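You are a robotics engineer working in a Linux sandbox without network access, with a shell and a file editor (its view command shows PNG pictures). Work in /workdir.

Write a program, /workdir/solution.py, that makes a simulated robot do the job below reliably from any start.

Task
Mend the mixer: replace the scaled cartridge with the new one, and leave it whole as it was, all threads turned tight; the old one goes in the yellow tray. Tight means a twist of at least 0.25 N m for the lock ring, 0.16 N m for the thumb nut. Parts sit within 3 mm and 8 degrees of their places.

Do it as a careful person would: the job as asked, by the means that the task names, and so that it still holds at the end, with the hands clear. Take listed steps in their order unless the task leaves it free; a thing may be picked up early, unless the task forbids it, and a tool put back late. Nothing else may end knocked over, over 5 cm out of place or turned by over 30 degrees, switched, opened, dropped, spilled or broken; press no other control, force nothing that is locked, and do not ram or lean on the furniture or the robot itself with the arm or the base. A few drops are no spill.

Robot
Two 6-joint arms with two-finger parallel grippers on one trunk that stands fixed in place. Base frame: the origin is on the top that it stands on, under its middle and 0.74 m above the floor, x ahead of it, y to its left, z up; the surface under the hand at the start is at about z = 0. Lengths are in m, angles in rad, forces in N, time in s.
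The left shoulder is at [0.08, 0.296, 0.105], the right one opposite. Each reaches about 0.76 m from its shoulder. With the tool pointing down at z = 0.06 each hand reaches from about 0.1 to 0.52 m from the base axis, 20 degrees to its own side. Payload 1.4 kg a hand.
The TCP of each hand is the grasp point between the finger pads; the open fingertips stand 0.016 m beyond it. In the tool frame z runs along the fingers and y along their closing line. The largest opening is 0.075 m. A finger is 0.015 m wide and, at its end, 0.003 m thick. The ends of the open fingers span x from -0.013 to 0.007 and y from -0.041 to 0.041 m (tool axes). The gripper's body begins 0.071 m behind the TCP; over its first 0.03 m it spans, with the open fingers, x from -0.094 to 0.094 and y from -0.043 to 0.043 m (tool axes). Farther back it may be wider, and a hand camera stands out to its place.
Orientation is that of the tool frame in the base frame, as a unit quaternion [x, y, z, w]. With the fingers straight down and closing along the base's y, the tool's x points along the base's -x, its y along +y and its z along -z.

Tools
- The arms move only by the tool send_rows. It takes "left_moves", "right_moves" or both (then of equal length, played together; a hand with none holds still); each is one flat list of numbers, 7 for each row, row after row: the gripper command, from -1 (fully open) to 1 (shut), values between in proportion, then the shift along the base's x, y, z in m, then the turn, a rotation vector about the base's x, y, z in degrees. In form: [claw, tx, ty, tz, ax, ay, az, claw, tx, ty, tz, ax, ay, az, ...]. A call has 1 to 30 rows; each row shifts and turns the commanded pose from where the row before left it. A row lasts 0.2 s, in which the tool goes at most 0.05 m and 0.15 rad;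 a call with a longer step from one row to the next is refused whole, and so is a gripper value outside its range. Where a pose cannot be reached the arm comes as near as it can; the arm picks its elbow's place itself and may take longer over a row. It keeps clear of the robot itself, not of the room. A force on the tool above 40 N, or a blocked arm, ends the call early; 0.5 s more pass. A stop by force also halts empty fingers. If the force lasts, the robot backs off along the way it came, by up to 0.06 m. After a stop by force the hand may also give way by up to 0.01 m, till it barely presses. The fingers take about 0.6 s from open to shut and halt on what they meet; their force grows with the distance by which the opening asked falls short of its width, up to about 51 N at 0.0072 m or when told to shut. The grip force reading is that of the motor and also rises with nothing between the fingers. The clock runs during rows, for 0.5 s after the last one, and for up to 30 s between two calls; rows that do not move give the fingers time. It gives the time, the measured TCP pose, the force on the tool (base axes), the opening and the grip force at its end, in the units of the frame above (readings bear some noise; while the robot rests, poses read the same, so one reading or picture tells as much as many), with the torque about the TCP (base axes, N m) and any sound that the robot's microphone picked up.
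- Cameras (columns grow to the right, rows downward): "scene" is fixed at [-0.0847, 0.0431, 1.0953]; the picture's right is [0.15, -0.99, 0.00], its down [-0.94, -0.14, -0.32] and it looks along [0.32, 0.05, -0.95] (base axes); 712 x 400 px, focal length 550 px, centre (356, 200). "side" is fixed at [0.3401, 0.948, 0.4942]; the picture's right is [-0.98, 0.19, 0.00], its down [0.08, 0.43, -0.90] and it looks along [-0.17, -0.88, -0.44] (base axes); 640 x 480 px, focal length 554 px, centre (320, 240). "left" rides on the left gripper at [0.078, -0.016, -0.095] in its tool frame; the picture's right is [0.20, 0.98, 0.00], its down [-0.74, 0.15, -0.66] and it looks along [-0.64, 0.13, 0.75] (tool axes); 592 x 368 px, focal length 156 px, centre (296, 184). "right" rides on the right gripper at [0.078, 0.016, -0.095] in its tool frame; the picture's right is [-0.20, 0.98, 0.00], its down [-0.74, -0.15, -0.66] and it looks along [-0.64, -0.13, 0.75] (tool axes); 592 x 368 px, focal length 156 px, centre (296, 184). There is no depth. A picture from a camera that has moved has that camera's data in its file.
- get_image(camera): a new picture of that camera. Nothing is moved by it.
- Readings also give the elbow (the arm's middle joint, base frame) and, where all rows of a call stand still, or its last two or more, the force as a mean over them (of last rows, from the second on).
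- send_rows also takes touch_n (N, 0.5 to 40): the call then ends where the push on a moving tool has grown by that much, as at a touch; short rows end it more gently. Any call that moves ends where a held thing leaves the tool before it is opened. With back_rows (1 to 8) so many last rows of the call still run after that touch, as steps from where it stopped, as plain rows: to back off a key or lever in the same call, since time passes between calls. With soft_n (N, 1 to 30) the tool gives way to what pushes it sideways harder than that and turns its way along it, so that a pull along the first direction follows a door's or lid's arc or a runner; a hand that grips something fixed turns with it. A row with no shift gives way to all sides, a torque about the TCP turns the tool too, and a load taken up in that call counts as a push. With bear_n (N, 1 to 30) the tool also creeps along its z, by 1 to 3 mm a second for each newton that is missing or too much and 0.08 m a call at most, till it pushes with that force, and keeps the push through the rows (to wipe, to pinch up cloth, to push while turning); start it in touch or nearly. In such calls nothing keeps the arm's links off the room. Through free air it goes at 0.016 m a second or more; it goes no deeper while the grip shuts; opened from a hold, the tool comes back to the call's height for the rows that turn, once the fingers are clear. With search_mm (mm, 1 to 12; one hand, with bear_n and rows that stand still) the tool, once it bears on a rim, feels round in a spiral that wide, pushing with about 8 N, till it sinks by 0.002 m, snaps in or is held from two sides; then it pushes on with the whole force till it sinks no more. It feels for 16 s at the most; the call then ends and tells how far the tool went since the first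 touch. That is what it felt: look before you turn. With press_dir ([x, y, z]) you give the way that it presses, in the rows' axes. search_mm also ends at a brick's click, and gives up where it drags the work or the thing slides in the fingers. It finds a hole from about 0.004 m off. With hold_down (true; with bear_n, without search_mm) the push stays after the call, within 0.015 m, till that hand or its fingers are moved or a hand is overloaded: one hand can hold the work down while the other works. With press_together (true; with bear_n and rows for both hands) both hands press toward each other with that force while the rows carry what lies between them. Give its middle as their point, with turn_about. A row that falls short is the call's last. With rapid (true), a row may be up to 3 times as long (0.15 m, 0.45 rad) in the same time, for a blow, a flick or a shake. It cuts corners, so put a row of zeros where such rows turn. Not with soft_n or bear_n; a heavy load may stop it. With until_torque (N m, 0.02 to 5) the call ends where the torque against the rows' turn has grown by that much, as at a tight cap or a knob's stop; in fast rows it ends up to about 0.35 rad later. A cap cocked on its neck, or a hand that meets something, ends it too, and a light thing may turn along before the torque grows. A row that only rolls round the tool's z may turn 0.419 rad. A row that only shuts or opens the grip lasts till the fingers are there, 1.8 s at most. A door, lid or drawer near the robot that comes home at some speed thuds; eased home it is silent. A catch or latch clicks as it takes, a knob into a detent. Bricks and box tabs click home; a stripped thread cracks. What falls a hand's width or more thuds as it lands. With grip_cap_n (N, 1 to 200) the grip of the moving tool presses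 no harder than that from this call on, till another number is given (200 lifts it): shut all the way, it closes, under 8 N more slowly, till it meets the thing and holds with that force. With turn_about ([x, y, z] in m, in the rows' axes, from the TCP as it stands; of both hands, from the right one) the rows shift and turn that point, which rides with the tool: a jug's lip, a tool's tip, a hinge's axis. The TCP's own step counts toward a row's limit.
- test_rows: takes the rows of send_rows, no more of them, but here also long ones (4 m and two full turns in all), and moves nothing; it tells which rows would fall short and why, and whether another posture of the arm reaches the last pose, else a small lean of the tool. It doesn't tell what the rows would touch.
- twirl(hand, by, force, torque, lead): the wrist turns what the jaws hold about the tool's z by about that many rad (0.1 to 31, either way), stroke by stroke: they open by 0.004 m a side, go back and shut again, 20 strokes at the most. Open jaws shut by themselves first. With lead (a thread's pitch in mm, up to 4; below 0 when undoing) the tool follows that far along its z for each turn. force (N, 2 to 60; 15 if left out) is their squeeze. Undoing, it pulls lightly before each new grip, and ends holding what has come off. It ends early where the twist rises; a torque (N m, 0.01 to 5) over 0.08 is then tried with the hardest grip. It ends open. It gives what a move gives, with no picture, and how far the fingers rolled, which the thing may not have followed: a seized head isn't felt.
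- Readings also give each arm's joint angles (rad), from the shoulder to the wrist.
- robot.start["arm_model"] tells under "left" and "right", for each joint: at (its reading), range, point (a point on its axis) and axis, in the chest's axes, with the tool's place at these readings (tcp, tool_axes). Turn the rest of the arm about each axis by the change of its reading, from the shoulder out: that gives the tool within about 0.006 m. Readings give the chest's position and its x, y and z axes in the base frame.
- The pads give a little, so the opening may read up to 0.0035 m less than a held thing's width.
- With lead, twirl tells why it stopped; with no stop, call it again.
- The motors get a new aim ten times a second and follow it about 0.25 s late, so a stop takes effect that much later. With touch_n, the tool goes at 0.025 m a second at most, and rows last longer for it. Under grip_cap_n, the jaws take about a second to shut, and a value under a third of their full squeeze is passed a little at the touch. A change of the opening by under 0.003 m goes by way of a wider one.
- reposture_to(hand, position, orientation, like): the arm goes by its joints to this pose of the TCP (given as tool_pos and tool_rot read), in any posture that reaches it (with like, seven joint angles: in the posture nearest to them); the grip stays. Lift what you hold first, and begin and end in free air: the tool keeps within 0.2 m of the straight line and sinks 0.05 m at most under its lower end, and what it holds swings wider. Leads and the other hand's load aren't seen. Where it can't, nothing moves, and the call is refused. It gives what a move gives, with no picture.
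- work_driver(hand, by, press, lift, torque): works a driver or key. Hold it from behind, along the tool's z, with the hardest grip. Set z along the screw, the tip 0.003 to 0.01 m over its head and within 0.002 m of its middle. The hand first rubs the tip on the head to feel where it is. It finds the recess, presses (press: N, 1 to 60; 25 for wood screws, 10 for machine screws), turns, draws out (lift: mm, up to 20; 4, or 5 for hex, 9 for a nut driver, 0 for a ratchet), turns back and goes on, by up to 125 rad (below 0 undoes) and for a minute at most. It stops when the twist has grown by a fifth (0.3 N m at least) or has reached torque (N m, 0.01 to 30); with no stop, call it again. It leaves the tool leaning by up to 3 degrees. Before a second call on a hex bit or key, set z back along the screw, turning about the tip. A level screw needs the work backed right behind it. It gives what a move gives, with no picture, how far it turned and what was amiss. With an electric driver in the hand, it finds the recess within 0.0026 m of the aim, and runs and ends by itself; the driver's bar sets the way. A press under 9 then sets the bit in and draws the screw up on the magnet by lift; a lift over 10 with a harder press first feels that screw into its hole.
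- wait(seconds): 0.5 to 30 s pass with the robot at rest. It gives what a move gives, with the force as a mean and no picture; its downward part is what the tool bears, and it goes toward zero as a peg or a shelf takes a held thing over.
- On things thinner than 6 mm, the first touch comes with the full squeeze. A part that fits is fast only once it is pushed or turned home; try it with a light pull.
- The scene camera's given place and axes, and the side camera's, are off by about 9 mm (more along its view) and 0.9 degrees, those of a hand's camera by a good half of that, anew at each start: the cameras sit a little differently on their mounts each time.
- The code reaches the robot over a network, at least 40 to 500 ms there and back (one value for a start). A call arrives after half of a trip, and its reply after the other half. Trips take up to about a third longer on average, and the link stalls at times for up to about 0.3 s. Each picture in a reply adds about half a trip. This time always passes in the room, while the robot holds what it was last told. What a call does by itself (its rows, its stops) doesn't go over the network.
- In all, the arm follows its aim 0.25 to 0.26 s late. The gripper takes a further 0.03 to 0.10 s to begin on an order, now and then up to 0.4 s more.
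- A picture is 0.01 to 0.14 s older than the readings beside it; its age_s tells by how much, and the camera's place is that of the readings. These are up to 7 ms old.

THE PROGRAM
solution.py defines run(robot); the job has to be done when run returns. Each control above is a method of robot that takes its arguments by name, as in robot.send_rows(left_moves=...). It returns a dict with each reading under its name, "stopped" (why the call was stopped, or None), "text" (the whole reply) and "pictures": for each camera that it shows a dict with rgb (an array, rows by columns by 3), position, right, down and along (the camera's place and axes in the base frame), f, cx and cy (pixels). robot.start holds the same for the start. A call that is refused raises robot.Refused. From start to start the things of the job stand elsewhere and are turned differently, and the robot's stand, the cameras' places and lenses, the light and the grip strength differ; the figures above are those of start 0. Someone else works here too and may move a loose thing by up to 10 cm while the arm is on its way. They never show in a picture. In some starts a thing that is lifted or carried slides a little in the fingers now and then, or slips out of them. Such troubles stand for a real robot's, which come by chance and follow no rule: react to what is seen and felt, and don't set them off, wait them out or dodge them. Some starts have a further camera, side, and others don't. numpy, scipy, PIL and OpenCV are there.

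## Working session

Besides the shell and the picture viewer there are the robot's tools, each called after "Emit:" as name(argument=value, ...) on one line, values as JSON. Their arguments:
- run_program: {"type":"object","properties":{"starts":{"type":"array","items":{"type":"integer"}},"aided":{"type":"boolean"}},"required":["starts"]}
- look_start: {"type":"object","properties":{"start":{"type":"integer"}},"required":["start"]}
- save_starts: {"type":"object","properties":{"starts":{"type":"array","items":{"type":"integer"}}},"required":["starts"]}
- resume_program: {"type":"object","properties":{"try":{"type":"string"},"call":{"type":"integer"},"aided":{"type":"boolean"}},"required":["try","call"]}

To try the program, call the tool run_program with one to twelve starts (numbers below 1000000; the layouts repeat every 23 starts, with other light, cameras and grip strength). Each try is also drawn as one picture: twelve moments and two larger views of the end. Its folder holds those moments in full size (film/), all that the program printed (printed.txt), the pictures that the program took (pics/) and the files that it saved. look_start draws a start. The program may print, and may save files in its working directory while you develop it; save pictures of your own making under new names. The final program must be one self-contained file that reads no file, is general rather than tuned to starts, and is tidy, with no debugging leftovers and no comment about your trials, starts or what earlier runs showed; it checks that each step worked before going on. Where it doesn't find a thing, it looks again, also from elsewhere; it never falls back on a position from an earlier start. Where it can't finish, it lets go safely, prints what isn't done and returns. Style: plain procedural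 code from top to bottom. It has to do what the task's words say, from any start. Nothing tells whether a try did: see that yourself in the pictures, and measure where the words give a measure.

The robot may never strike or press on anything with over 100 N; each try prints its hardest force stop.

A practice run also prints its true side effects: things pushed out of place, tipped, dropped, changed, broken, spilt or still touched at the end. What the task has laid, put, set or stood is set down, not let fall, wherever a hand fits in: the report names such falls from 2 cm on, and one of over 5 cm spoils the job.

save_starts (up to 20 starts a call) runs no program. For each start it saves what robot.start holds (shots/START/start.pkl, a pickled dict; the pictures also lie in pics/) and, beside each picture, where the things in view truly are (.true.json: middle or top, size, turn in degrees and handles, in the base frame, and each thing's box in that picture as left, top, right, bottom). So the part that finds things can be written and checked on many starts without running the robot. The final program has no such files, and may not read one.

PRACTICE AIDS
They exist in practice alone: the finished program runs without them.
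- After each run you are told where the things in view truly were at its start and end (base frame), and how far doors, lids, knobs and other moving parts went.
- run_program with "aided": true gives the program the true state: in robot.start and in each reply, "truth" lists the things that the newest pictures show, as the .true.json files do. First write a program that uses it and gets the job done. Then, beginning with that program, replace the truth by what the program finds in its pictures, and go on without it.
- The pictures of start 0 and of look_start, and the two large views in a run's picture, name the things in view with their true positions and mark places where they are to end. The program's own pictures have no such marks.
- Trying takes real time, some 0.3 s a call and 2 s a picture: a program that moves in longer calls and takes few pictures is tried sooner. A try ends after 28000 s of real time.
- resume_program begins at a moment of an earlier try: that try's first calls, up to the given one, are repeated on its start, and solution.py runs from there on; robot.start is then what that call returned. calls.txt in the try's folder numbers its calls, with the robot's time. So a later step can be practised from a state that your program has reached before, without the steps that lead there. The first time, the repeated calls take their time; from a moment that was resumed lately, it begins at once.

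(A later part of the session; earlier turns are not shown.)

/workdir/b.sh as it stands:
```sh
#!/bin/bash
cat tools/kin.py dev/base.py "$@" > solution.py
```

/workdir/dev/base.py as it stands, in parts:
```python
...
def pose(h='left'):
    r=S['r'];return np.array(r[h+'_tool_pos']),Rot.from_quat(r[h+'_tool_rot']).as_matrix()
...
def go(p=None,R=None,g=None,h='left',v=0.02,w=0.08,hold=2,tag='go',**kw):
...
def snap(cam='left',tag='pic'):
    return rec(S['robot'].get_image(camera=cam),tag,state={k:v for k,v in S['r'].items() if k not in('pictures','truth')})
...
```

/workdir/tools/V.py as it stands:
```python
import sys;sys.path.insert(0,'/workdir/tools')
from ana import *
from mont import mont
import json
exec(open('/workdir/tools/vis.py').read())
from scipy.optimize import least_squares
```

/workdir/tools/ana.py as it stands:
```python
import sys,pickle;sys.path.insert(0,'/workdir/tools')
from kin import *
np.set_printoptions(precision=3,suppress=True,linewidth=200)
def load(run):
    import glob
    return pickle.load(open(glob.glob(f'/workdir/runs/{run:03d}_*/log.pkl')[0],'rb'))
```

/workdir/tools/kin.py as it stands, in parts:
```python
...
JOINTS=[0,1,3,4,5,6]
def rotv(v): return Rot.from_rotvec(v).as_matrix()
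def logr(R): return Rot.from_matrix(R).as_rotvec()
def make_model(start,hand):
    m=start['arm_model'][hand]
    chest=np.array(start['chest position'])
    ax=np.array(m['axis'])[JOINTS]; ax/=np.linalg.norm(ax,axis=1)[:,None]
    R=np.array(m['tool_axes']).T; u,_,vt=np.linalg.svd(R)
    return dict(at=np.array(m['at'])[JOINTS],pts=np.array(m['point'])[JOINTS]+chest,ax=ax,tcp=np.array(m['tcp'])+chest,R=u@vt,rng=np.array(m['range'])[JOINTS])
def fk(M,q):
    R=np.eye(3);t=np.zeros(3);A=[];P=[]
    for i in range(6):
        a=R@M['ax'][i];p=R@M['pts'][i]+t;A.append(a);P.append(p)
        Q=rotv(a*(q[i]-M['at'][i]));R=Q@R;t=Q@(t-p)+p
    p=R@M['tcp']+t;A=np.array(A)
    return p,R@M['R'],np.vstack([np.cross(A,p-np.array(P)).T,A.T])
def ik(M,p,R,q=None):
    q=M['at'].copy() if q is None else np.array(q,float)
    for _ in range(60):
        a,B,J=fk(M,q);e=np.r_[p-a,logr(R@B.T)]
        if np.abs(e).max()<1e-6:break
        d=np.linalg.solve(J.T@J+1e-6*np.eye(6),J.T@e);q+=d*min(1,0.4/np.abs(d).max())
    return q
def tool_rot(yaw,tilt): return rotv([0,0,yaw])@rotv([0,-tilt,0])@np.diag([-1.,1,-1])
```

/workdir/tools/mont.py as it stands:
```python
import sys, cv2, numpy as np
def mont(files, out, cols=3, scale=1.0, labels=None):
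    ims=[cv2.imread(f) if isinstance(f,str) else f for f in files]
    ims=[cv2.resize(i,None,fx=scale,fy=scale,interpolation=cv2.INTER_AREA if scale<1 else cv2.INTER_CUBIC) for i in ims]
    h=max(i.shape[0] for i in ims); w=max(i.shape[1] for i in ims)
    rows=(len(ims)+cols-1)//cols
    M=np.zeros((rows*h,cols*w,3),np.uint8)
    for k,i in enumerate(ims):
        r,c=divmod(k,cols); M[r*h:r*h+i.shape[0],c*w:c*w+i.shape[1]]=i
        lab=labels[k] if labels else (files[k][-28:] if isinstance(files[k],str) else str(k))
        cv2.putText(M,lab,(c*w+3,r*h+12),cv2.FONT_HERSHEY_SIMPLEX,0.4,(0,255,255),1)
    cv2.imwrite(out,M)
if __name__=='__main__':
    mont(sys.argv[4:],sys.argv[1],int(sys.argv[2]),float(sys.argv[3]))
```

View /workdir/v/a.png

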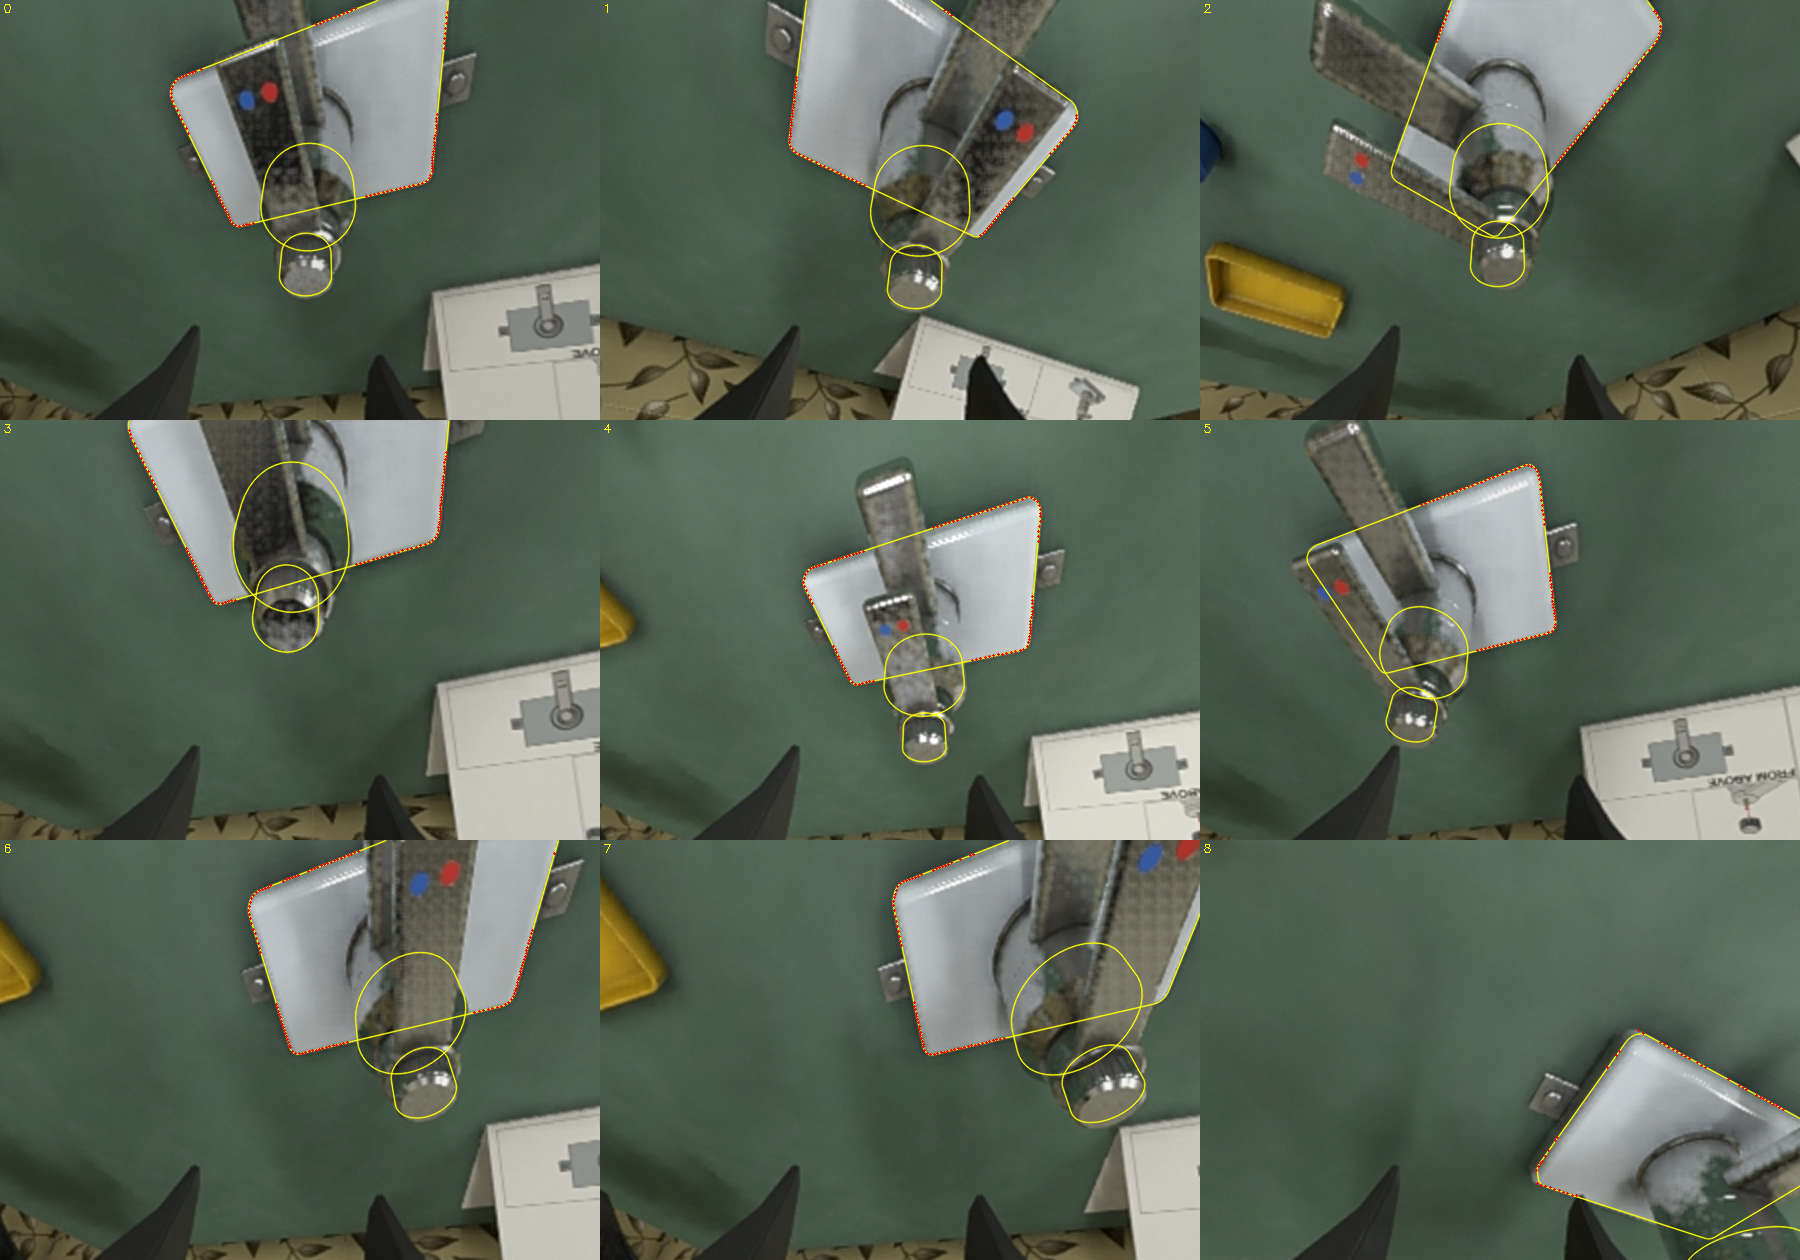

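```bash
cd /workdir; cat > dev/e2.py <<'E'
def main(robot):
    D=np.radians
    p,R=pose()
    go([p[0]-0.04,p[1],0.21],tool_rot(0,D(18)))
    go([0.33,0.0,0.21],tool_rot(D(-30),D(18)))
    go([0.40,-0.02,0.10],tool_rot(0,0),g=-1)
    go([0.40,-0.22,0.10],tool_rot(D(40),D(35)),h='right',g=1)
    go([0.44,-0.14,0.11],h='right');snap('right');snap('left')
    for g in(-.6,-.2,.2,.5,.8,1):
        go(g=g,hold=4);snap('left')
    snap('right')
    go([0.42,-0.02,0.10],tool_rot(D(-40),0));snap('right')
    go([0.42,-0.02,0.10],tool_rot(D(-80),0),g=0.3);snap('right')
E
./b.sh dev/e2.py
```

```text
(no output)
```

Emit:
run_program(starts=[20], aided=true)

```text
start 20: the program ran to its end; ended at 32 s after 24 calls; force stops 0; side effects: none; picture: runs/005_start20/film.png
truly, at the start (base frame, m): new cartridge middle [0.191, -0.061, 0.043], turned -66.0 degrees; mixer handle middle [0.308, 0.15, 0.136], turned -90.0 degrees; cover dome middle [0.34, 0.15, 0.109], turned -90.0 degrees; thumb nut middle [0.34, 0.15, 0.154], turned -90.0 degrees; yellow tray top [0.356, -0.067, 0.004], turned -129.0 degrees; leaflet middle [0.569, 0.373, 0.133], turned -86.0 degrees; scrap tray middle [0.356, -0.067, 0.013], turned -129.0 degrees
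truly, at the end (base frame, m): new cartridge middle [0.191, -0.061, 0.043], turned -66.0 degrees; mixer handle middle [0.308, 0.15, 0.136], turned -90.0 degrees; cover dome middle [0.34, 0.15, 0.109], turned -90.0 degrees; thumb nut middle [0.34, 0.15, 0.154], turned -90.0 degrees; yellow tray top [0.356, -0.067, 0.004], turned -129.0 degrees; scrap tray middle [0.356, -0.067, 0.013], turned -129.0 degrees; leaflet middle [0.569, 0.373, 0.133], turned -86.0 degrees
go t 2.2 p [0.3578 0.2952 0.209 ] err [ 0.4  0.9 -1. ] [-0.4  0.5  0.1] F [4.39, 1.0, 3.64] T [-0.05, 0.02, -0.03] w 0.0749 0.0  
go t 6.3 p [0.3296 0.0019 0.2114] err [-0.4  1.9  1.4] [-0.9 -0.2 -0.2] F [-5.2, 7.13, -7.16] T [-0.08, 0.01, -0.11] w 0.0749 0.1  
go t 7.6 p [ 0.3507 -0.0035  0.1737] err [-49.3  16.5  73.7] [ -3.1 -13.3 -21.6] F [-6.6, 6.8, -6.8] T [-0.03, -0.1, -0.03] w 0.0749 0.0  ['left hand out of reach, approached as far as the arm can: row 3 (row 3: joint 4 at its end (1 is at the shoulder); short by 0.008 m and 0.035 rad)']
go t 11.1 p [ 0.4004 -0.2241  0.0967] err [ 0.4 -4.1 -3.3] [-0.5  1.4 -1.1] F [5.52, -0.41, 1.87] T [-0.01, 0.11, -0.1] w 0.0001 37.1  
go t 13.2 p [ 0.4332 -0.1426  0.1086] err [-6.8 -2.6 -1.4] [0.1 0.7 0.6] F [-5.78, -2.57, -2.26] T [0.01, 0.02, 0.04] w 0.0001 36.9  
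go t 15.7 p [ 0.3503 -0.0045  0.1758] err [-49.7  15.5  75.8] [ -3.6 -13.3 -21. ] F [-8.12, 7.51, -6.84] T [-0.04, -0.09, 0.01] w 0.06 0.1  
go t 17.9 p [ 0.3504 -0.0045  0.1759] err [-49.6  15.5  75.9] [ -3.6 -13.3 -21. ] F [-4.5, 3.87, -2.9] T [0.02, -0.03, -0.05] w 0.0449 0.1  
go t 20.3 p [ 0.3505 -0.0044  0.1759] err [-49.5  15.6  75.9] [ -3.6 -13.3 -21. ] F [-3.18, 2.94, -1.81] T [0.01, -0.06, -0.02] w 0.0301 0.1  
go t 22.3 p [ 0.3506 -0.0044  0.1759] err [-49.4  15.6  75.9] [ -3.6 -13.3 -21. ] F [-2.87, 2.72, -1.61] T [-0.01, -0.06, -0.06] w 0.0191 0.0  
go t 24.4 p [ 0.3507 -0.0044  0.1759] err [-49.3  15.6  75.9] [ -3.6 -13.3 -21. ] F [-5.25, 4.89, -4.08] T [-0.02, -0.08, -0.05] w 0.008 0.1  
go t 26.6 p [ 0.3508 -0.0043  0.1759] err [-49.2  15.7  75.9] [ -3.6 -13.3 -21. ] F [-3.53, 3.21, -2.39] T [0.02, 0.03, -0.06] w 0.0004 39.1  
go t 29.2 p [ 0.3586 -0.004   0.1758] err [-61.4  16.   75.8] [-9.8 -9.8 -2.3] F [-3.3, 3.0, -1.8] T [0.06, 0.0, 0.02] w 0.0004 39.1  ['left hand out of reach, approached as far as the arm can: row 6 (row 6: joint 4 at its end (1 is at the shoulder); short by 0.004 m and 0.07 rad)']
go t 31.3 p [ 0.3617 -0.0034  0.1757] err [-58.3  16.6  75.7] [-13.9  -4.4  15.7] F [1.6, -2.2, 1.9] T [0.03, -0.09, 0.08] w 0.0261 0.1  ['left hand out of reach, approached as far as the arm can: row 6 (row 6: joint 4 at its end (1 is at the shoulder); short by 0.003 m and 0.07 rad)']
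```

```bash
cd /workdir; cat > dev/base.py <<'E'
import pickle
LOG=[]
S={}
A={}
D=np.radians
BAND=np.array([7,14,16,12,11,7])*1e-3
def rec(r,tag,**kw):
    d={k:v for k,v in r.items() if k not in('pictures',)}
    d['tag']=tag; d.update(kw)
    if r.get('pictures'): d['pictures']=r['pictures']
    LOG.append(d)
    if 'left_tool_pos' in r: S['r']=r
    return r
def dump():
    pickle.dump(LOG,open('log.pkl','wb'))
def pose(h='left'):
    r=S['r'];return np.array(r[h+'_tool_pos']),Rot.from_quat(r[h+'_tool_rot']).as_matrix()
def joints(h='left'): return ik(A[h]['M'],*pose(h),np.array(S['r'][h+'_joint angles'])[JOINTS])
def init(robot):
    S['robot']=robot; rec(robot.start,'start')
    s=robot.start if 'arm_model' in robot.start else pickle.load(open('/workdir/shots/20/start.pkl','rb'))
    for h in('left','right'):
        A[h]=dict(M=make_model(s,h),mid=np.zeros(6),g=float(np.clip(1-2*S['r'][h+'_gripper_width']/0.075,-1,1)))
        A[h]['aim']=joints(h)
def brief(tag,h='left',want=None):
    r=S['r'];p,R=pose(h);cp,cR=want if want is not None else fk(A[h]['M'],A[h]['aim'])[:2]
    extra=[l for l in r['text'].split('\n') if not any(l.startswith(x) for x in('t:','left_','right_','chest','left joints','right joints'))]
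    print(tag,'#%d'%S.get('n',0),'p',np.round(p*1000,1),'err',np.round((p-cp)*1000,1),np.round(np.degrees(logr(R@cR.T)),1),'F',np.round(r.get(h+'_mean force',r[h+'_ft_force']),1),'T',r[h+'_ft_torque'],'w',r[h+'_gripper_width'],r[h+'_gripper_force'],r['stopped'] or '',extra or '')
def solve(M,p,R,q):
    q=ik(M,p,R,q)
    for _ in range(8):
        over=q[3]-(M['rng'][3,1]-0.03)
        if over<1e-4:break
        R=rotv(-fk(M,q)[2][3:,3]*over*0.55)@R;q=ik(M,p,R,q)
    return q
def send(aims,h='left',grips=None,hold=2,tag='',**kw):
    a=A[h];p,R,_=fk(a['M'],a['aim']);rows=[];qs=[]
    for k,q in enumerate(aims):
        g=a['g'] if grips is None else grips[k]
        p2,R2,_=fk(a['M'],q);dp=p2-p;dr=logr(R2@R.T);n=int(max(np.linalg.norm(dp)/0.049,np.linalg.norm(dr)/0.149))+1
        rows+=[[g,*(dp/n),*np.degrees(dr/n)]]*n;p,R=p2,R2
    a['g']=g
    rows+=[[g,0,0,0,0,0,0]]*hold
    for k in range(0,len(rows),30):
        r=S['robot'].send_rows(**{h+'_moves':[float(x) for row in rows[k:k+30] for x in row]},**kw);S['n']=S.get('n',0)+1
        rec(r,tag,aim=aims[-1],hand=h)
        if r['stopped'] or 'out of reach' in r['text']:
            a['aim']=joints(h);brief('STOP '+tag,h);return False
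    a['aim']=aims[-1];return True
def follow(poses,h='left',free=True,eps=7e-4,**kw):
    a=A[h];q=at=joints(h);lag=a['aim']-q;aims=[];way=np.zeros(6)
    for p,R in poses:
        q=solve(a['M'],p,R,q);go=np.abs(q-at)>eps
        way=np.where(go,np.sign(q-at),way);at=np.where(go,q,at)
        lag=np.where(go,a['mid']+way*BAND,lag);aims.append(at+lag)
    q0=joints(h);ok=send(aims,h,**kw)
    if ok and free:
        q1=joints(h);a['mid']=np.where(way!=0,a['mid']+0.7*np.clip(a['aim']-q1-way*BAND-a['mid'],-.01,.01),a['mid'])
    return ok,fk(a['M'],q)[:2]
def line(p0,R0,p,R,v=0.03,w=0.1):
    dp=p-p0;dr=logr(R@R0.T);n=int(max(np.linalg.norm(dp)/v,np.linalg.norm(dr)/w))+1
    return [(p0+dp*t,rotv(dr*t)@R0) for t in np.arange(1,n+1)/n]
def go(p=None,R=None,g=None,h='left',v=0.03,w=0.1,tol=None,tag='go',**kw):
    p0,R0=pose(h);p=p0 if p is None else np.array(p,float);R=R0 if R is None else R
    if g is not None:A[h]['g']=g
    ok,want=follow(line(p0,R0,p,R,v,w),h,tag=tag,**kw);errs=[]
    for k in range(8 if tol else 0):
        e=np.linalg.norm(pose(h)[0]-p);errs.append(round(e*1000,1))
        if e<tol or not ok:break
        ok,_=follow([want],h,tag=tag+'+')
    brief(tag+str([float(e) for e in errs]),h,want);return ok
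def grip(g,h='left',n=4,**kw):
    send([A[h]['aim']],h,[g],hold=n,tag='grip',**kw);brief('grip',h)
def snap(cam='left',tag='pic'):
    S['n']=S.get('n',0)+1
    return rec(S['robot'].get_image(camera=cam),tag,state={k:v for k,v in S['r'].items() if k not in('pictures','truth')})
def truth(name):
    for d in LOG[::-1]:
        for t in d.get('truth',[]):
            if t['name']==name:return t
def run(robot):
    np.set_printoptions(precision=4,suppress=True)
    init(robot)
    try: main(robot)
    finally: dump()
E
cat > dev/e2.py <<'E'
def main(robot):
    p,R=pose()
    go([p[0]-0.04,p[1],0.21],tool_rot(0,D(18)),tol=.0003)
    go([0.33,0.0,0.21],tool_rot(D(-30),D(18)),tol=.0003)
    go([0.40,-0.02,0.10],tool_rot(0,0),g=-1,tol=.0003)
    go([0.40,-0.22,0.10],tool_rot(D(40),D(35)),h='right',g=1)
    go([0.44,-0.14,0.11],h='right',tol=.0003);snap('right');snap('left')
    for g in(-.6,-.2,.2,.5,.8,1):
        grip(g);snap('left')
    snap('right')
    go([0.42,-0.02,0.10],tool_rot(D(-40),0),tol=.0003);snap('right')
    go([0.42,-0.02,0.10],tool_rot(D(-80),0),g=0.3,tol=.0003);snap('right')
    go([0.40,-0.28,0.11],h='right')
    R=tool_rot(D(-30),D(13));c=np.array([.36,0.02,.16]);go(c,R,tol=.0003)
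    for d in [(1,0,0),(-1,0,0),(0,1,0),(0,-1,0),(0,0,-1),(0,0,-10),(0,0,-10),(0,0,20),(2,2,0),(0,0,-20)]:
        c=c+np.array(d)*1e-3;go(c,R,tol=.0003,v=.004)
E
./b.sh dev/e2.py
```

```text
(no output)
```

Emit:
run_program(starts=[20], aided=true)

```text
start 20: the program ran to its end; ended at 226 s after 162 calls; force stops 0; side effects: none; picture: runs/006_start20/film.png
truly, at the start (base frame, m): new cartridge middle [0.191, -0.061, 0.043], turned -66.0 degrees; mixer handle middle [0.308, 0.15, 0.136], turned -90.0 degrees; cover dome middle [0.34, 0.15, 0.109], turned -90.0 degrees; thumb nut middle [0.34, 0.15, 0.154], turned -90.0 degrees; yellow tray top [0.356, -0.067, 0.004], turned -129.0 degrees; leaflet middle [0.569, 0.373, 0.133], turned -86.0 degrees; scrap tray middle [0.356, -0.067, 0.013], turned -129.0 degrees
truly, at the end (base frame, m): new cartridge middle [0.191, -0.061, 0.043], turned -66.0 degrees; mixer handle middle [0.308, 0.15, 0.136], turned -90.0 degrees; cover dome middle [0.34, 0.15, 0.109], turned -90.0 degrees; thumb nut middle [0.34, 0.15, 0.154], turned -90.0 degrees; yellow tray top [0.356, -0.067, 0.004], turned -129.0 degrees; scrap tray middle [0.356, -0.067, 0.013], turned -129.0 degrees; leaflet middle [0.569, 0.373, 0.133], turned -86.0 degrees
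.08, -0.01, -0.07] w 0.0001 39.0  
STOP go+ #62 p [412.9 -12.6  97.3] err [ 0. -0.  0.] [0. 0. 0.] F [-8.7  7.5 -3.1] T [-0.02, -0.03, 0.04] w 0.0257 0.1  ['left hand out of reach, approached as far as the arm can: row 1 (row 1: the arm would meet the other arm; short by 0.006 m and 0.035 rad)']
go[9.0, 10.7, 10.6] #62 p [412.9 -12.6  97.3] err [-0.4  0.8  2.1] [-0.3  0.1  0.4] F [-8.7  7.5 -3.1] T [-0.02, -0.03, 0.04] w 0.0257 0.1  ['left hand out of reach, approached as far as the arm can: row 1 (row 1: the arm would meet the other arm; short by 0.006 m and 0.035 rad)']
go[] #64 p [ 401.9 -280.7  110.4] err [ 1.9 -0.7  0.4] [-0.1  0.  -0.6] F [5.8 0.  1.8] T [-0.03, -0.07, -0.07] w 0.0 38.9  
go[11.7, 8.8, 5.0, 5.2, 5.1, 3.7, 1.3, 2.8] #73 p [359.5  19.4 161.5] err [-0.5 -0.6  1.5] [-0.  -0.3 -0.1] F [ 5.6 -3.8  3.8] T [-0.02, 0.08, -0.06] w 0.0257 0.0  
go[1.2, 2.4, 0.9, 1.7, 3.1, 2.2, 2.2, 0.9] #82 p [362.9  21.7 159.8] err [ 1.9  1.7 -0.2] [ 0.2 -0.2  0.3] F [ 5.1 -4.9  3.8] T [0.03, 0.09, -0.08] w 0.0257 0.0  
go[2.7, 2.8, 1.1, 1.1, 0.7, 2.3, 1.3, 1.6] #91 p [360.6  19.1 160.1] err [ 0.6 -0.9  0.1] [-0.2 -0.   0.1] F [ 0.9 -2.2  1.8] T [0.01, -0.09, -0.03] w 0.0257 0.0  
go[2.2, 0.5, 1.6, 4.5, 2.6, 1.2, 1.4, 1.8] #100 p [360.7  21.8 161.6] err [0.7 0.8 1.6] [ 0.1 -0.2  0.2] F [-6.   5.  -4.1] T [-0.08, 0.01, 0.05] w 0.0257 0.1  
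go[2.6, 2.7, 2.8, 0.5, 2.2, 2.1, 2.7, 2.2] #109 p [359.5  18.9 160.3] err [-0.5 -1.1  0.3] [-0.2 -0.  -0.2] F [ 6.2 -5.2  4.2] T [0.02, -0.11, 0.01] w 0.0257 0.1  
go[2.6, 1.3, 1.4, 3.9, 3.2, 4.3, 2.2, 2.1] #118 p [361.   21.  159.6] err [1.  1.  0.6] [-0.  -0.1  0.3] F [ 1.  -1.6  2.1] T [0.01, 0.13, -0.05] w 0.0257 0.0  
go[1.7, 1.7, 1.2, 1.4, 3.4, 2.9, 2.6, 1.8] #127 p [359.1  19.8 147.8] err [-0.9 -0.2 -1.2] [ 0.2  0.  -0.1] F [-5.   5.4 -4.9] T [-0.05, 0.01, -0.08] w 0.0257 0.1  
go[2.3, 1.7, 2.2, 2.6, 1.0, 0.4, 1.4, 0.5] #136 p [359.   17.7 139.5] err [-1.  -2.3  0.5] [-0.5  0.2 -0.3] F [ 5.6 -5.7  3.7] T [0.12, 0.03, 0.02] w 0.0257 0.1  
go[4.0, 3.4, 2.1, 1.0, 1.9, 1.7, 3.2, 1.5] #145 p [360.5  21.  159.8] err [0.5 1.  0.8] [-0.1  0.2  0.2] F [-6.4  5.6 -6.1] T [0.01, -0.1, -0.06] w 0.0257 0.2  
go[0.5, 2.3, 0.3, 1.6, 2.0, 1.5, 1.8, 0.2] #153 p [362.2  22.  158.9] err [ 0.2 -0.  -0.1] [ 0.3 -0.  -0.1] F [-1.9  0.8  0.3] T [-0.08, 0.03, 0.03] w 0.0257 0.0  
go[6.3, 1.8, 3.0, 5.1, 0.5, 1.1, 2.4, 2.1] #162 p [361.4  21.6 139.8] err [-0.6 -0.4  0.8] [ 0.1  0.  -0.1] F [ 1.  -0.8  2.9] T [-0.03, 0.07, -0.04] w 0.0257 0.0
```

```bash
cd /workdir; python3 - <<'E'
import sys;sys.path.insert(0,'tools')
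from ana import *
L=load(6);M=make_model(L[0],'left');qp=None
f=lambda a:' '.join('%5.1f'%x for x in a)
n=0
for d in L:
    if 'aim' not in d or d['hand']!='left': continue
    q0=np.array(d['left_joint angles'])[JOINTS];q=ik(M,np.array(d['left_tool_pos']),Rot.from_quat(d['left_tool_rot']).as_matrix(),q0)
    n+=1
    if qp is not None and (n<17 or 52<n<75):print(d['tag'].ljust(4),'push',f(np.clip((d['aim']-qp)*1e3,-99,99)),'| moved',f(np.clip((q-qp)*1e3,-99,99)),'| left',f((d['aim']-q)*1e3))
    qp=q
E
```

```text
go+  push -11.8  24.8 -21.2  15.2 -19.4 -10.5 | moved  -5.3  18.9  -6.4   5.7 -11.6  -1.5 | left  -6.5   5.9 -14.8   9.5  -7.8  -9.0
go+  push   9.2 -29.1  19.5 -17.1  18.8  -9.0 | moved   5.3 -11.8   3.3  -3.5   8.8  -2.2 | left   3.9 -17.3  16.2 -13.7  10.0  -6.8
go+  push -12.0 -17.8  16.2 -13.7 -13.6   6.8 | moved  -5.3   1.4  -0.4   0.9  -4.4   3.5 | left  -6.7 -19.2  16.6 -14.6  -9.2   3.3
go+  push   9.0 -20.6  16.6 -14.8  14.3 -12.0 | moved   5.3  -2.3   3.0  -2.7   2.1  -5.2 | left   3.7 -18.3  13.6 -12.1  12.3  -6.9
go+  push -12.2 -18.3 -18.4  12.9  12.3   9.4 | moved  -5.3  -1.8  -2.1   2.0   5.9   3.8 | left  -6.9 -16.5 -16.3  10.9   6.4   5.5
go+  push   8.9  11.6 -16.3  10.9 -15.6   5.5 | moved   5.8   0.5  -1.8   1.2  -3.4  -1.8 | left   3.2  11.1 -14.5   9.7 -12.1   7.3
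go+  push -13.1  12.1  17.1 -14.7 -13.8   6.9 | moved  -7.9   0.2   1.1  -1.4  -7.1   1.3 | left  -5.2  12.0  16.0 -13.3  -6.7   5.6
go+  push  12.1  12.9  16.0 -13.3  18.6   5.6 | moved   5.2   1.4   2.9  -2.2   6.9   0.0 | left   6.9  11.6  13.1 -11.1  11.8   5.6
go   push  99.0  99.0 -99.0  99.0  99.0  99.0 | moved  99.0  99.0 -99.0  99.0  90.1  99.0 | left   2.9   9.5  -0.6   3.3  11.9   3.4
go+  push -14.0 -20.0  38.4 -25.9  11.9 -12.1 | moved  -6.0  -4.6  13.9  -5.2   5.8  -0.3 | left  -7.9 -15.4  24.4 -20.6   6.1 -11.8
go+  push   7.4  14.4  25.5 -22.2 -16.2 -13.1 | moved   6.2   3.0   6.7  -6.0  -9.6  -6.3 | left   1.2  11.4  18.8 -16.1  -6.6  -6.7
go+  push -15.9  11.4 -16.9  10.6  17.7  10.4 | moved  -9.6   3.1 -10.1   3.6   5.5   1.7 | left  -6.3   8.3  -6.8   7.0  12.1   8.7
go+  push  11.4 -20.0  28.6   7.0 -11.4  10.7 | moved   5.6  -7.5  17.7  -5.8  -3.2   6.3 | left   5.8 -12.5  10.9  12.7  -8.3   4.3
go+  push   5.8  18.2 -28.1  12.9  14.4 -12.2 | moved   0.4   2.0  -4.2   0.7   4.9  -4.9 | left   5.4  16.2 -23.9  12.2   9.4  -7.3
go+  push  -8.9  17.5 -29.9  16.0 -15.4   7.7 | moved  -5.6   7.7 -29.0  11.5  -9.0  -0.3 | left  -3.2   9.9  -0.9   4.5  -6.4   8.0
go+  push  14.7  15.8 -44.4  34.9  31.1  -3.2 | moved   5.3  -0.5  -1.9   3.4   6.9   0.2 | left   9.4  16.2 -42.5  31.5  24.1  -3.3
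go+  push  -7.6  19.1 -42.5   7.5   1.0  -3.3 | moved  -5.1   5.8  -4.9  -2.1  -2.7  -2.9 | left  -2.5  13.3 -37.7   9.5   3.6  -0.5
go+  push  12.0 -15.8  -5.6   8.6  26.3  13.5 | moved   3.0  -2.6   2.7  -5.2   3.2   0.6 | left   9.0 -13.2  -8.3  13.8  23.2  13.0
go+  push  -6.6  15.5  -6.7  40.5  -0.4  14.5 | moved  -3.6   4.4   8.0   6.5  -3.1   4.1 | left  -2.9  11.1 -14.7  34.0   2.7  10.4
go+  push  12.0 -19.3 -50.7   8.2  25.3  -4.9 | moved   2.4  -4.7   4.0  -5.5   1.1  -2.2 | left   9.6 -14.6 -54.7  13.8  24.2  -2.7
go+  push  -5.1  14.3 -61.4  39.8  24.2  -2.7 | moved  -4.9   1.1  -7.3   0.6   1.7  -5.2 | left  -0.3  13.2 -54.2  39.2  22.6   2.5
go+  push  16.4  13.2 -55.9  40.8   0.4  16.7 | moved   5.5   1.0  -4.0   3.0  -3.5   3.4 | left  10.9  12.2 -51.8  37.7   3.9  13.4
go+  push  -4.2 -15.6 -18.7  13.2  27.0  14.8 | moved  -5.7  -1.1   3.0  -2.8   6.8   1.8 | left   1.5 -14.5 -21.7  16.0  20.3  13.0
go   push  19.9 -18.3 -16.3  16.0  -5.0  14.8 | moved   7.0  -1.8  12.1  -2.9  -7.3   2.2 | left  12.9 -16.5 -28.5  18.9   2.3  12.6
go+  push  -2.0 -17.8 -65.5  42.1  26.0  12.6 | moved  -6.4   0.3  -2.9   1.7   2.0  -0.3 | left   4.4 -18.1 -62.6  40.4  24.0  12.9
go+  push  21.9 -19.6 -65.5  41.2  24.0  12.9 | moved   9.5  -1.5  -4.5   0.1   7.5   8.0 | left  12.4 -18.1 -61.0  41.0  16.5   4.9
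go+  push  -4.7 -18.1 -61.0  41.7  -5.2  -9.3 | moved  -4.8   0.5  -4.4   2.8  -2.8  -4.5 | left   0.1 -18.6 -56.6  38.9  -2.4  -4.8
go+  push   0.1 -19.1 -24.4  13.7  -5.3  -7.2 | moved  -0.5  -1.9   3.5  -2.6  -6.8  -3.6 | left   0.5 -17.2 -27.9  16.2   1.4  -3.6
go+  push  14.8  11.3 -27.0  40.8  25.2  -3.6 | moved   5.8   3.8  -4.8  11.8   3.7  -2.7 | left   9.0   7.5 -22.2  28.9  21.5  -0.9
go+  push  -8.5 -22.7 -18.0  -2.1  -1.4  13.2 | moved  -6.9  -4.6   6.7  -6.7  -4.9   1.9 | left  -1.6 -18.1 -24.6   4.6   3.6  11.3
go+  push  13.7  11.0 -24.6   1.6  28.2  12.0 | moved   6.9   1.3  -1.6  -8.2  10.1   1.2 | left   6.8   9.8 -23.0   9.8  18.1  10.8
go+  push -10.8   9.8 -23.4  36.5  -8.3  10.8 | moved  -5.6   2.4  -2.7   2.7  -8.6   1.8 | left  -5.2   7.3 -20.7  33.8   0.3   9.0
go   push  -6.6 -24.3 -12.2   8.4  23.4  -6.9 | moved  -5.7  -3.5   5.5  -3.2   1.6  -3.9 | left  -0.9 -20.8 -17.7  11.6  21.8  -3.0
go+  push  16.1 -22.5 -14.9  37.0  21.8  -3.0 | moved   6.3  -0.9   2.9   3.6   2.2  -2.1 | left   9.8 -21.6 -17.7  33.5  19.6  -0.9
go+  push  -5.5 -22.6 -16.9   8.4  -2.2  13.2 | moved  -6.4  -4.7  11.2  -9.2  -5.5   4.9 | left   0.9 -18.0 -28.0  17.6   3.3   8.3
go+  push  18.0  12.2 -67.0  47.0  27.8  -7.6 | moved   6.0   0.2 -23.0  13.1   7.7  -3.9 | left  12.0  12.0 -44.0  33.9  20.2  -3.6
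go+  push  -3.0  14.1  -5.0   6.2  -4.7  11.2 | moved  -4.8   3.7   1.7   1.5  -8.5   2.7 | left   1.8  10.4  -6.7   4.7   3.8   8.5
```

```bash
cd /workdir; python3 - <<'E'
import re
s=open('dev/base.py').read()
a=s.index("    q0=joints(h);ok=send(aims");b=s.index("def line(")
s=s[:a]+"    return send(aims,h,**kw),fk(a['M'],q)[:2]\n"+s[b:]
a=s.index("    ok,want=follow(line(p0,R0,p,R,v,w)");b=s.index("def grip(")
s=s[:a]+'''    ok,want=follow(line(p0,R0,p,R,v,w),h,tag=tag,**kw);errs=[]
    for k in range(4 if tol else 0):
        a=A[h];q=solve(a['M'],p,R,joints(h));aim=q+a['mid']+WAY*BAND
        back=aim-WAY*(2*BAND+BACK)
        ok=send([back,back,back,aim-WAY*BACK,aim-WAY*BACK*.6,aim-WAY*BACK*.3,aim-WAY*BACK*.1,aim],h,tag=tag+'+')
        a['mid']=a['mid']+q-joints(h)
        e=np.linalg.norm(pose(h)[0]-p);errs.append(round(e*1000,1))
        if e<tol or not ok:break
    brief(tag+str([float(e) for e in errs]),h,want);return ok
'''+s[b:]
s=s.replace("BAND=np.array([7,14,16,12,11,7])*1e-3","BAND=np.array([5.5,13,16,12,9,6.5])*1e-3\nWAY=np.array([1,1,1,-1,-1,1]);BACK=np.array([12,12,16,12,14,14])*1e-3")
open('dev/base.py','w').write(s)
E
cat > dev/e3.py <<'E'
def main(robot):
    p,R=pose()
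    go([p[0]-0.04,p[1],0.21],tool_rot(0,D(18)),tol=.0003)
    go([0.33,0.0,0.21],tool_rot(D(-30),D(18)),tol=.0003)
    R=tool_rot(D(-30),D(13));c=np.array([.36,0.02,.16]);go(c,R,tol=.0003)
    for d in [(1,0,0),(-1,0,0),(0,1,0),(0,-1,0),(0,0,-1),(0,0,-10),(0,0,-10),(0,0,20),(2,2,0),(0,0,-20)]:
        c=c+np.array(d)*1e-3;go(c,R,tol=.0003,v=.004)
    for k in range(6):
        c=c+np.array([0,0,-5])*1e-3;go(c,R,v=.002)
    for k in range(6):
        c=c+np.array([0,0,5])*1e-3;go(c,R,v=.002)
E
./b.sh dev/e3.py
python3 - <<'E'
import sys;sys.path.insert(0,'tools')
from V import *
L=load(6);P=[d['pictures'] for d in L[1:] if 'pictures' in d]
ims=[p['right']['rgb'][20:250,330:560,::-1][::-1,::-1] for p in P if 'right' in p]
ims+=[p['left']['rgb'][110:340,180:410,::-1] for p in P if 'left' in p][::2]
mont(ims,'v/a.png',4,2)
E
```

```text
(no output)
```

Emit:
run_program(starts=[20], aided=true)

```text
start 20: the program ran to its end; ended at 184 s after 77 calls; force stops 0; side effects: none; picture: runs/007_start20/film.png
truly, at the start (base frame, m): new cartridge middle [0.191, -0.061, 0.043], turned -66.0 degrees; mixer handle middle [0.308, 0.15, 0.136], turned -90.0 degrees; cover dome middle [0.34, 0.15, 0.109], turned -90.0 degrees; thumb nut middle [0.34, 0.15, 0.154], turned -90.0 degrees; yellow tray top [0.356, -0.067, 0.004], turned -129.0 degrees; leaflet middle [0.569, 0.373, 0.133], turned -86.0 degrees; scrap tray middle [0.356, -0.067, 0.013], turned -129.0 degrees
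truly, at the end (base frame, m): new cartridge middle [0.191, -0.061, 0.043], turned -66.0 degrees; mixer handle middle [0.308, 0.15, 0.136], turned -90.0 degrees; cover dome middle [0.34, 0.15, 0.109], turned -90.0 degrees; thumb nut middle [0.34, 0.15, 0.154], turned -90.0 degrees; yellow tray top [0.356, -0.067, 0.004], turned -129.0 degrees; scrap tray middle [0.356, -0.067, 0.013], turned -129.0 degrees; leaflet middle [0.569, 0.373, 0.133], turned -86.0 degrees
.01, -0.03] w 0.0749 0.0  
go[1.8, 4.2, 3.4, 1.3] #35 p [360.2  19.7 161.3] err [ 0.2 -0.3  1.3] [-0.2 -0.3  0.2] F [ 1.9 -0.7  3.2] T [0.1, 0.03, -0.03] w 0.0749 0.0  
go[0.9, 3.0, 1.6, 5.0] #40 p [360.3  20.  154. ] err [ 0.3 -0.  -5. ] [0.3 0.2 0. ] F [ 2.8 -1.7  3.4] T [0.11, 0.02, -0.06] w 0.0749 0.0  
go[1.9, 0.4, 4.4, 4.0] #45 p [360.4  19.6 153. ] err [ 0.4 -0.4  4. ] [-0.2 -0.7  0.1] F [-0.1  1.6  1.4] T [0.06, -0.01, -0.05] w 0.0749 0.1  
go[1.8, 5.3, 1.1, 0.6] #50 p [360.4  20.1 138.5] err [ 0.4  0.1 -0.5] [ 0.2 -0.1  0.3] F [0.2 1.3 2.2] T [0.09, 0.01, -0.06] w 0.0749 0.0  
go[3.0, 1.7, 3.1, 2.6] #55 p [359.5  20.1 156.4] err [-0.5  0.1 -2.6] [ 0.3 -0.   0.3] F [ 1.9 -0.9  3.4] T [0.14, 0.01, -0.02] w 0.0749 0.0  
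go[0.9, 1.7, 1.6, 4.5] #60 p [361.   20.9 154.7] err [-1.  -1.1 -4.3] [-0.1  0.6 -0.2] F [ 1.3 -0.5  2.3] T [0.09, -0.02, -0.03] w 0.0749 0.1  
go[4.6, 1.8, 1.1, 2.6] #65 p [362.   21.7 141.6] err [ 0.  -0.3  2.6] [-0.3  0.1 -0. ] F [ 1.8 -0.5  3.7] T [0.14, 0.03, -0.07] w 0.0749 0.1  
go[] #66 p [362.2  21.7 130.8] err [ 0.2 -0.3 -3.2] [0.1 0.1 0.1] F [ 6.9 -4.8  3.6] T [0.0, 0.11, -0.05] w 0.0749 0.2  
go[] #67 p [361.7  22.2 124.7] err [-0.3  0.2 -4.3] [0.4 0.3 0. ] F [ 7.3 -5.5  3.9] T [0.0, 0.09, 0.01] w 0.0749 0.1  
go[] #68 p [361.2  21.6 117.7] err [-0.8 -0.4 -6.3] [ 0.4  0.8 -0.2] F [ 6.8 -5.8  3.3] T [0.08, 0.04, 0.04] w 0.0749 0.0  
go[] #69 p [361.5  21.5 113.6] err [-0.5 -0.5 -5.4] [0.4 0.6 0. ] F [ 7.  -6.   3.4] T [0.06, 0.07, -0.07] w 0.0749 0.0  
go[] #70 p [362.7  23.4 107.3] err [ 0.7  1.4 -6.7] [0.6 0.4 0.2] F [ 6.4 -6.6  3.1] T [0.02, 0.1, 0.02] w 0.0749 0.0  
go[] #71 p [361.2  21.1 104.1] err [-0.8 -0.9 -4.9] [ 0.3  0.6 -0.1] F [ 6.7 -5.8  2.7] T [0.08, 0.05, 0.07] w 0.0749 0.0  
go[] #72 p [363.   22.8 110.7] err [ 1.   0.8 -3.3] [0.4 0.3 0.2] F [-1.9  2.  -3.8] T [-0.1, -0.05, 0.04] w 0.0749 0.0  
go[] #73 p [360.9  22.  114.8] err [-1.1 -0.  -4.2] [ 0.4  0.4 -0.1] F [-1.   2.  -4.2] T [-0.05, -0.04, 0.02] w 0.0749 0.0  
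go[] #74 p [362.1  22.7 121.6] err [ 0.1  0.7 -2.4] [0.2 0.2 0.1] F [-2.1  1.8 -4.3] T [-0.05, -0.13, 0.02] w 0.0749 0.1  
go[] #75 p [361.1  22.  125.8] err [-0.9 -0.  -3.2] [-0.   0.2 -0.1] F [-1.   2.1 -4. ] T [-0.01, -0.06, -0.04] w 0.0749 0.1  
go[] #76 p [360.9  22.1 132. ] err [-1.1  0.1 -2. ] [ 0.2 -0.  -0.2] F [-5.7  6.4 -4.5] T [-0.14, 0.0, 0.04] w 0.0749 0.0  
go[] #77 p [362.2  22.4 139.2] err [0.2 0.4 0.2] [-0.3 -0.2  0.1] F [-7.3  6.8 -4.9] T [-0.05, -0.06, -0.06] w 0.0749 0.0
```

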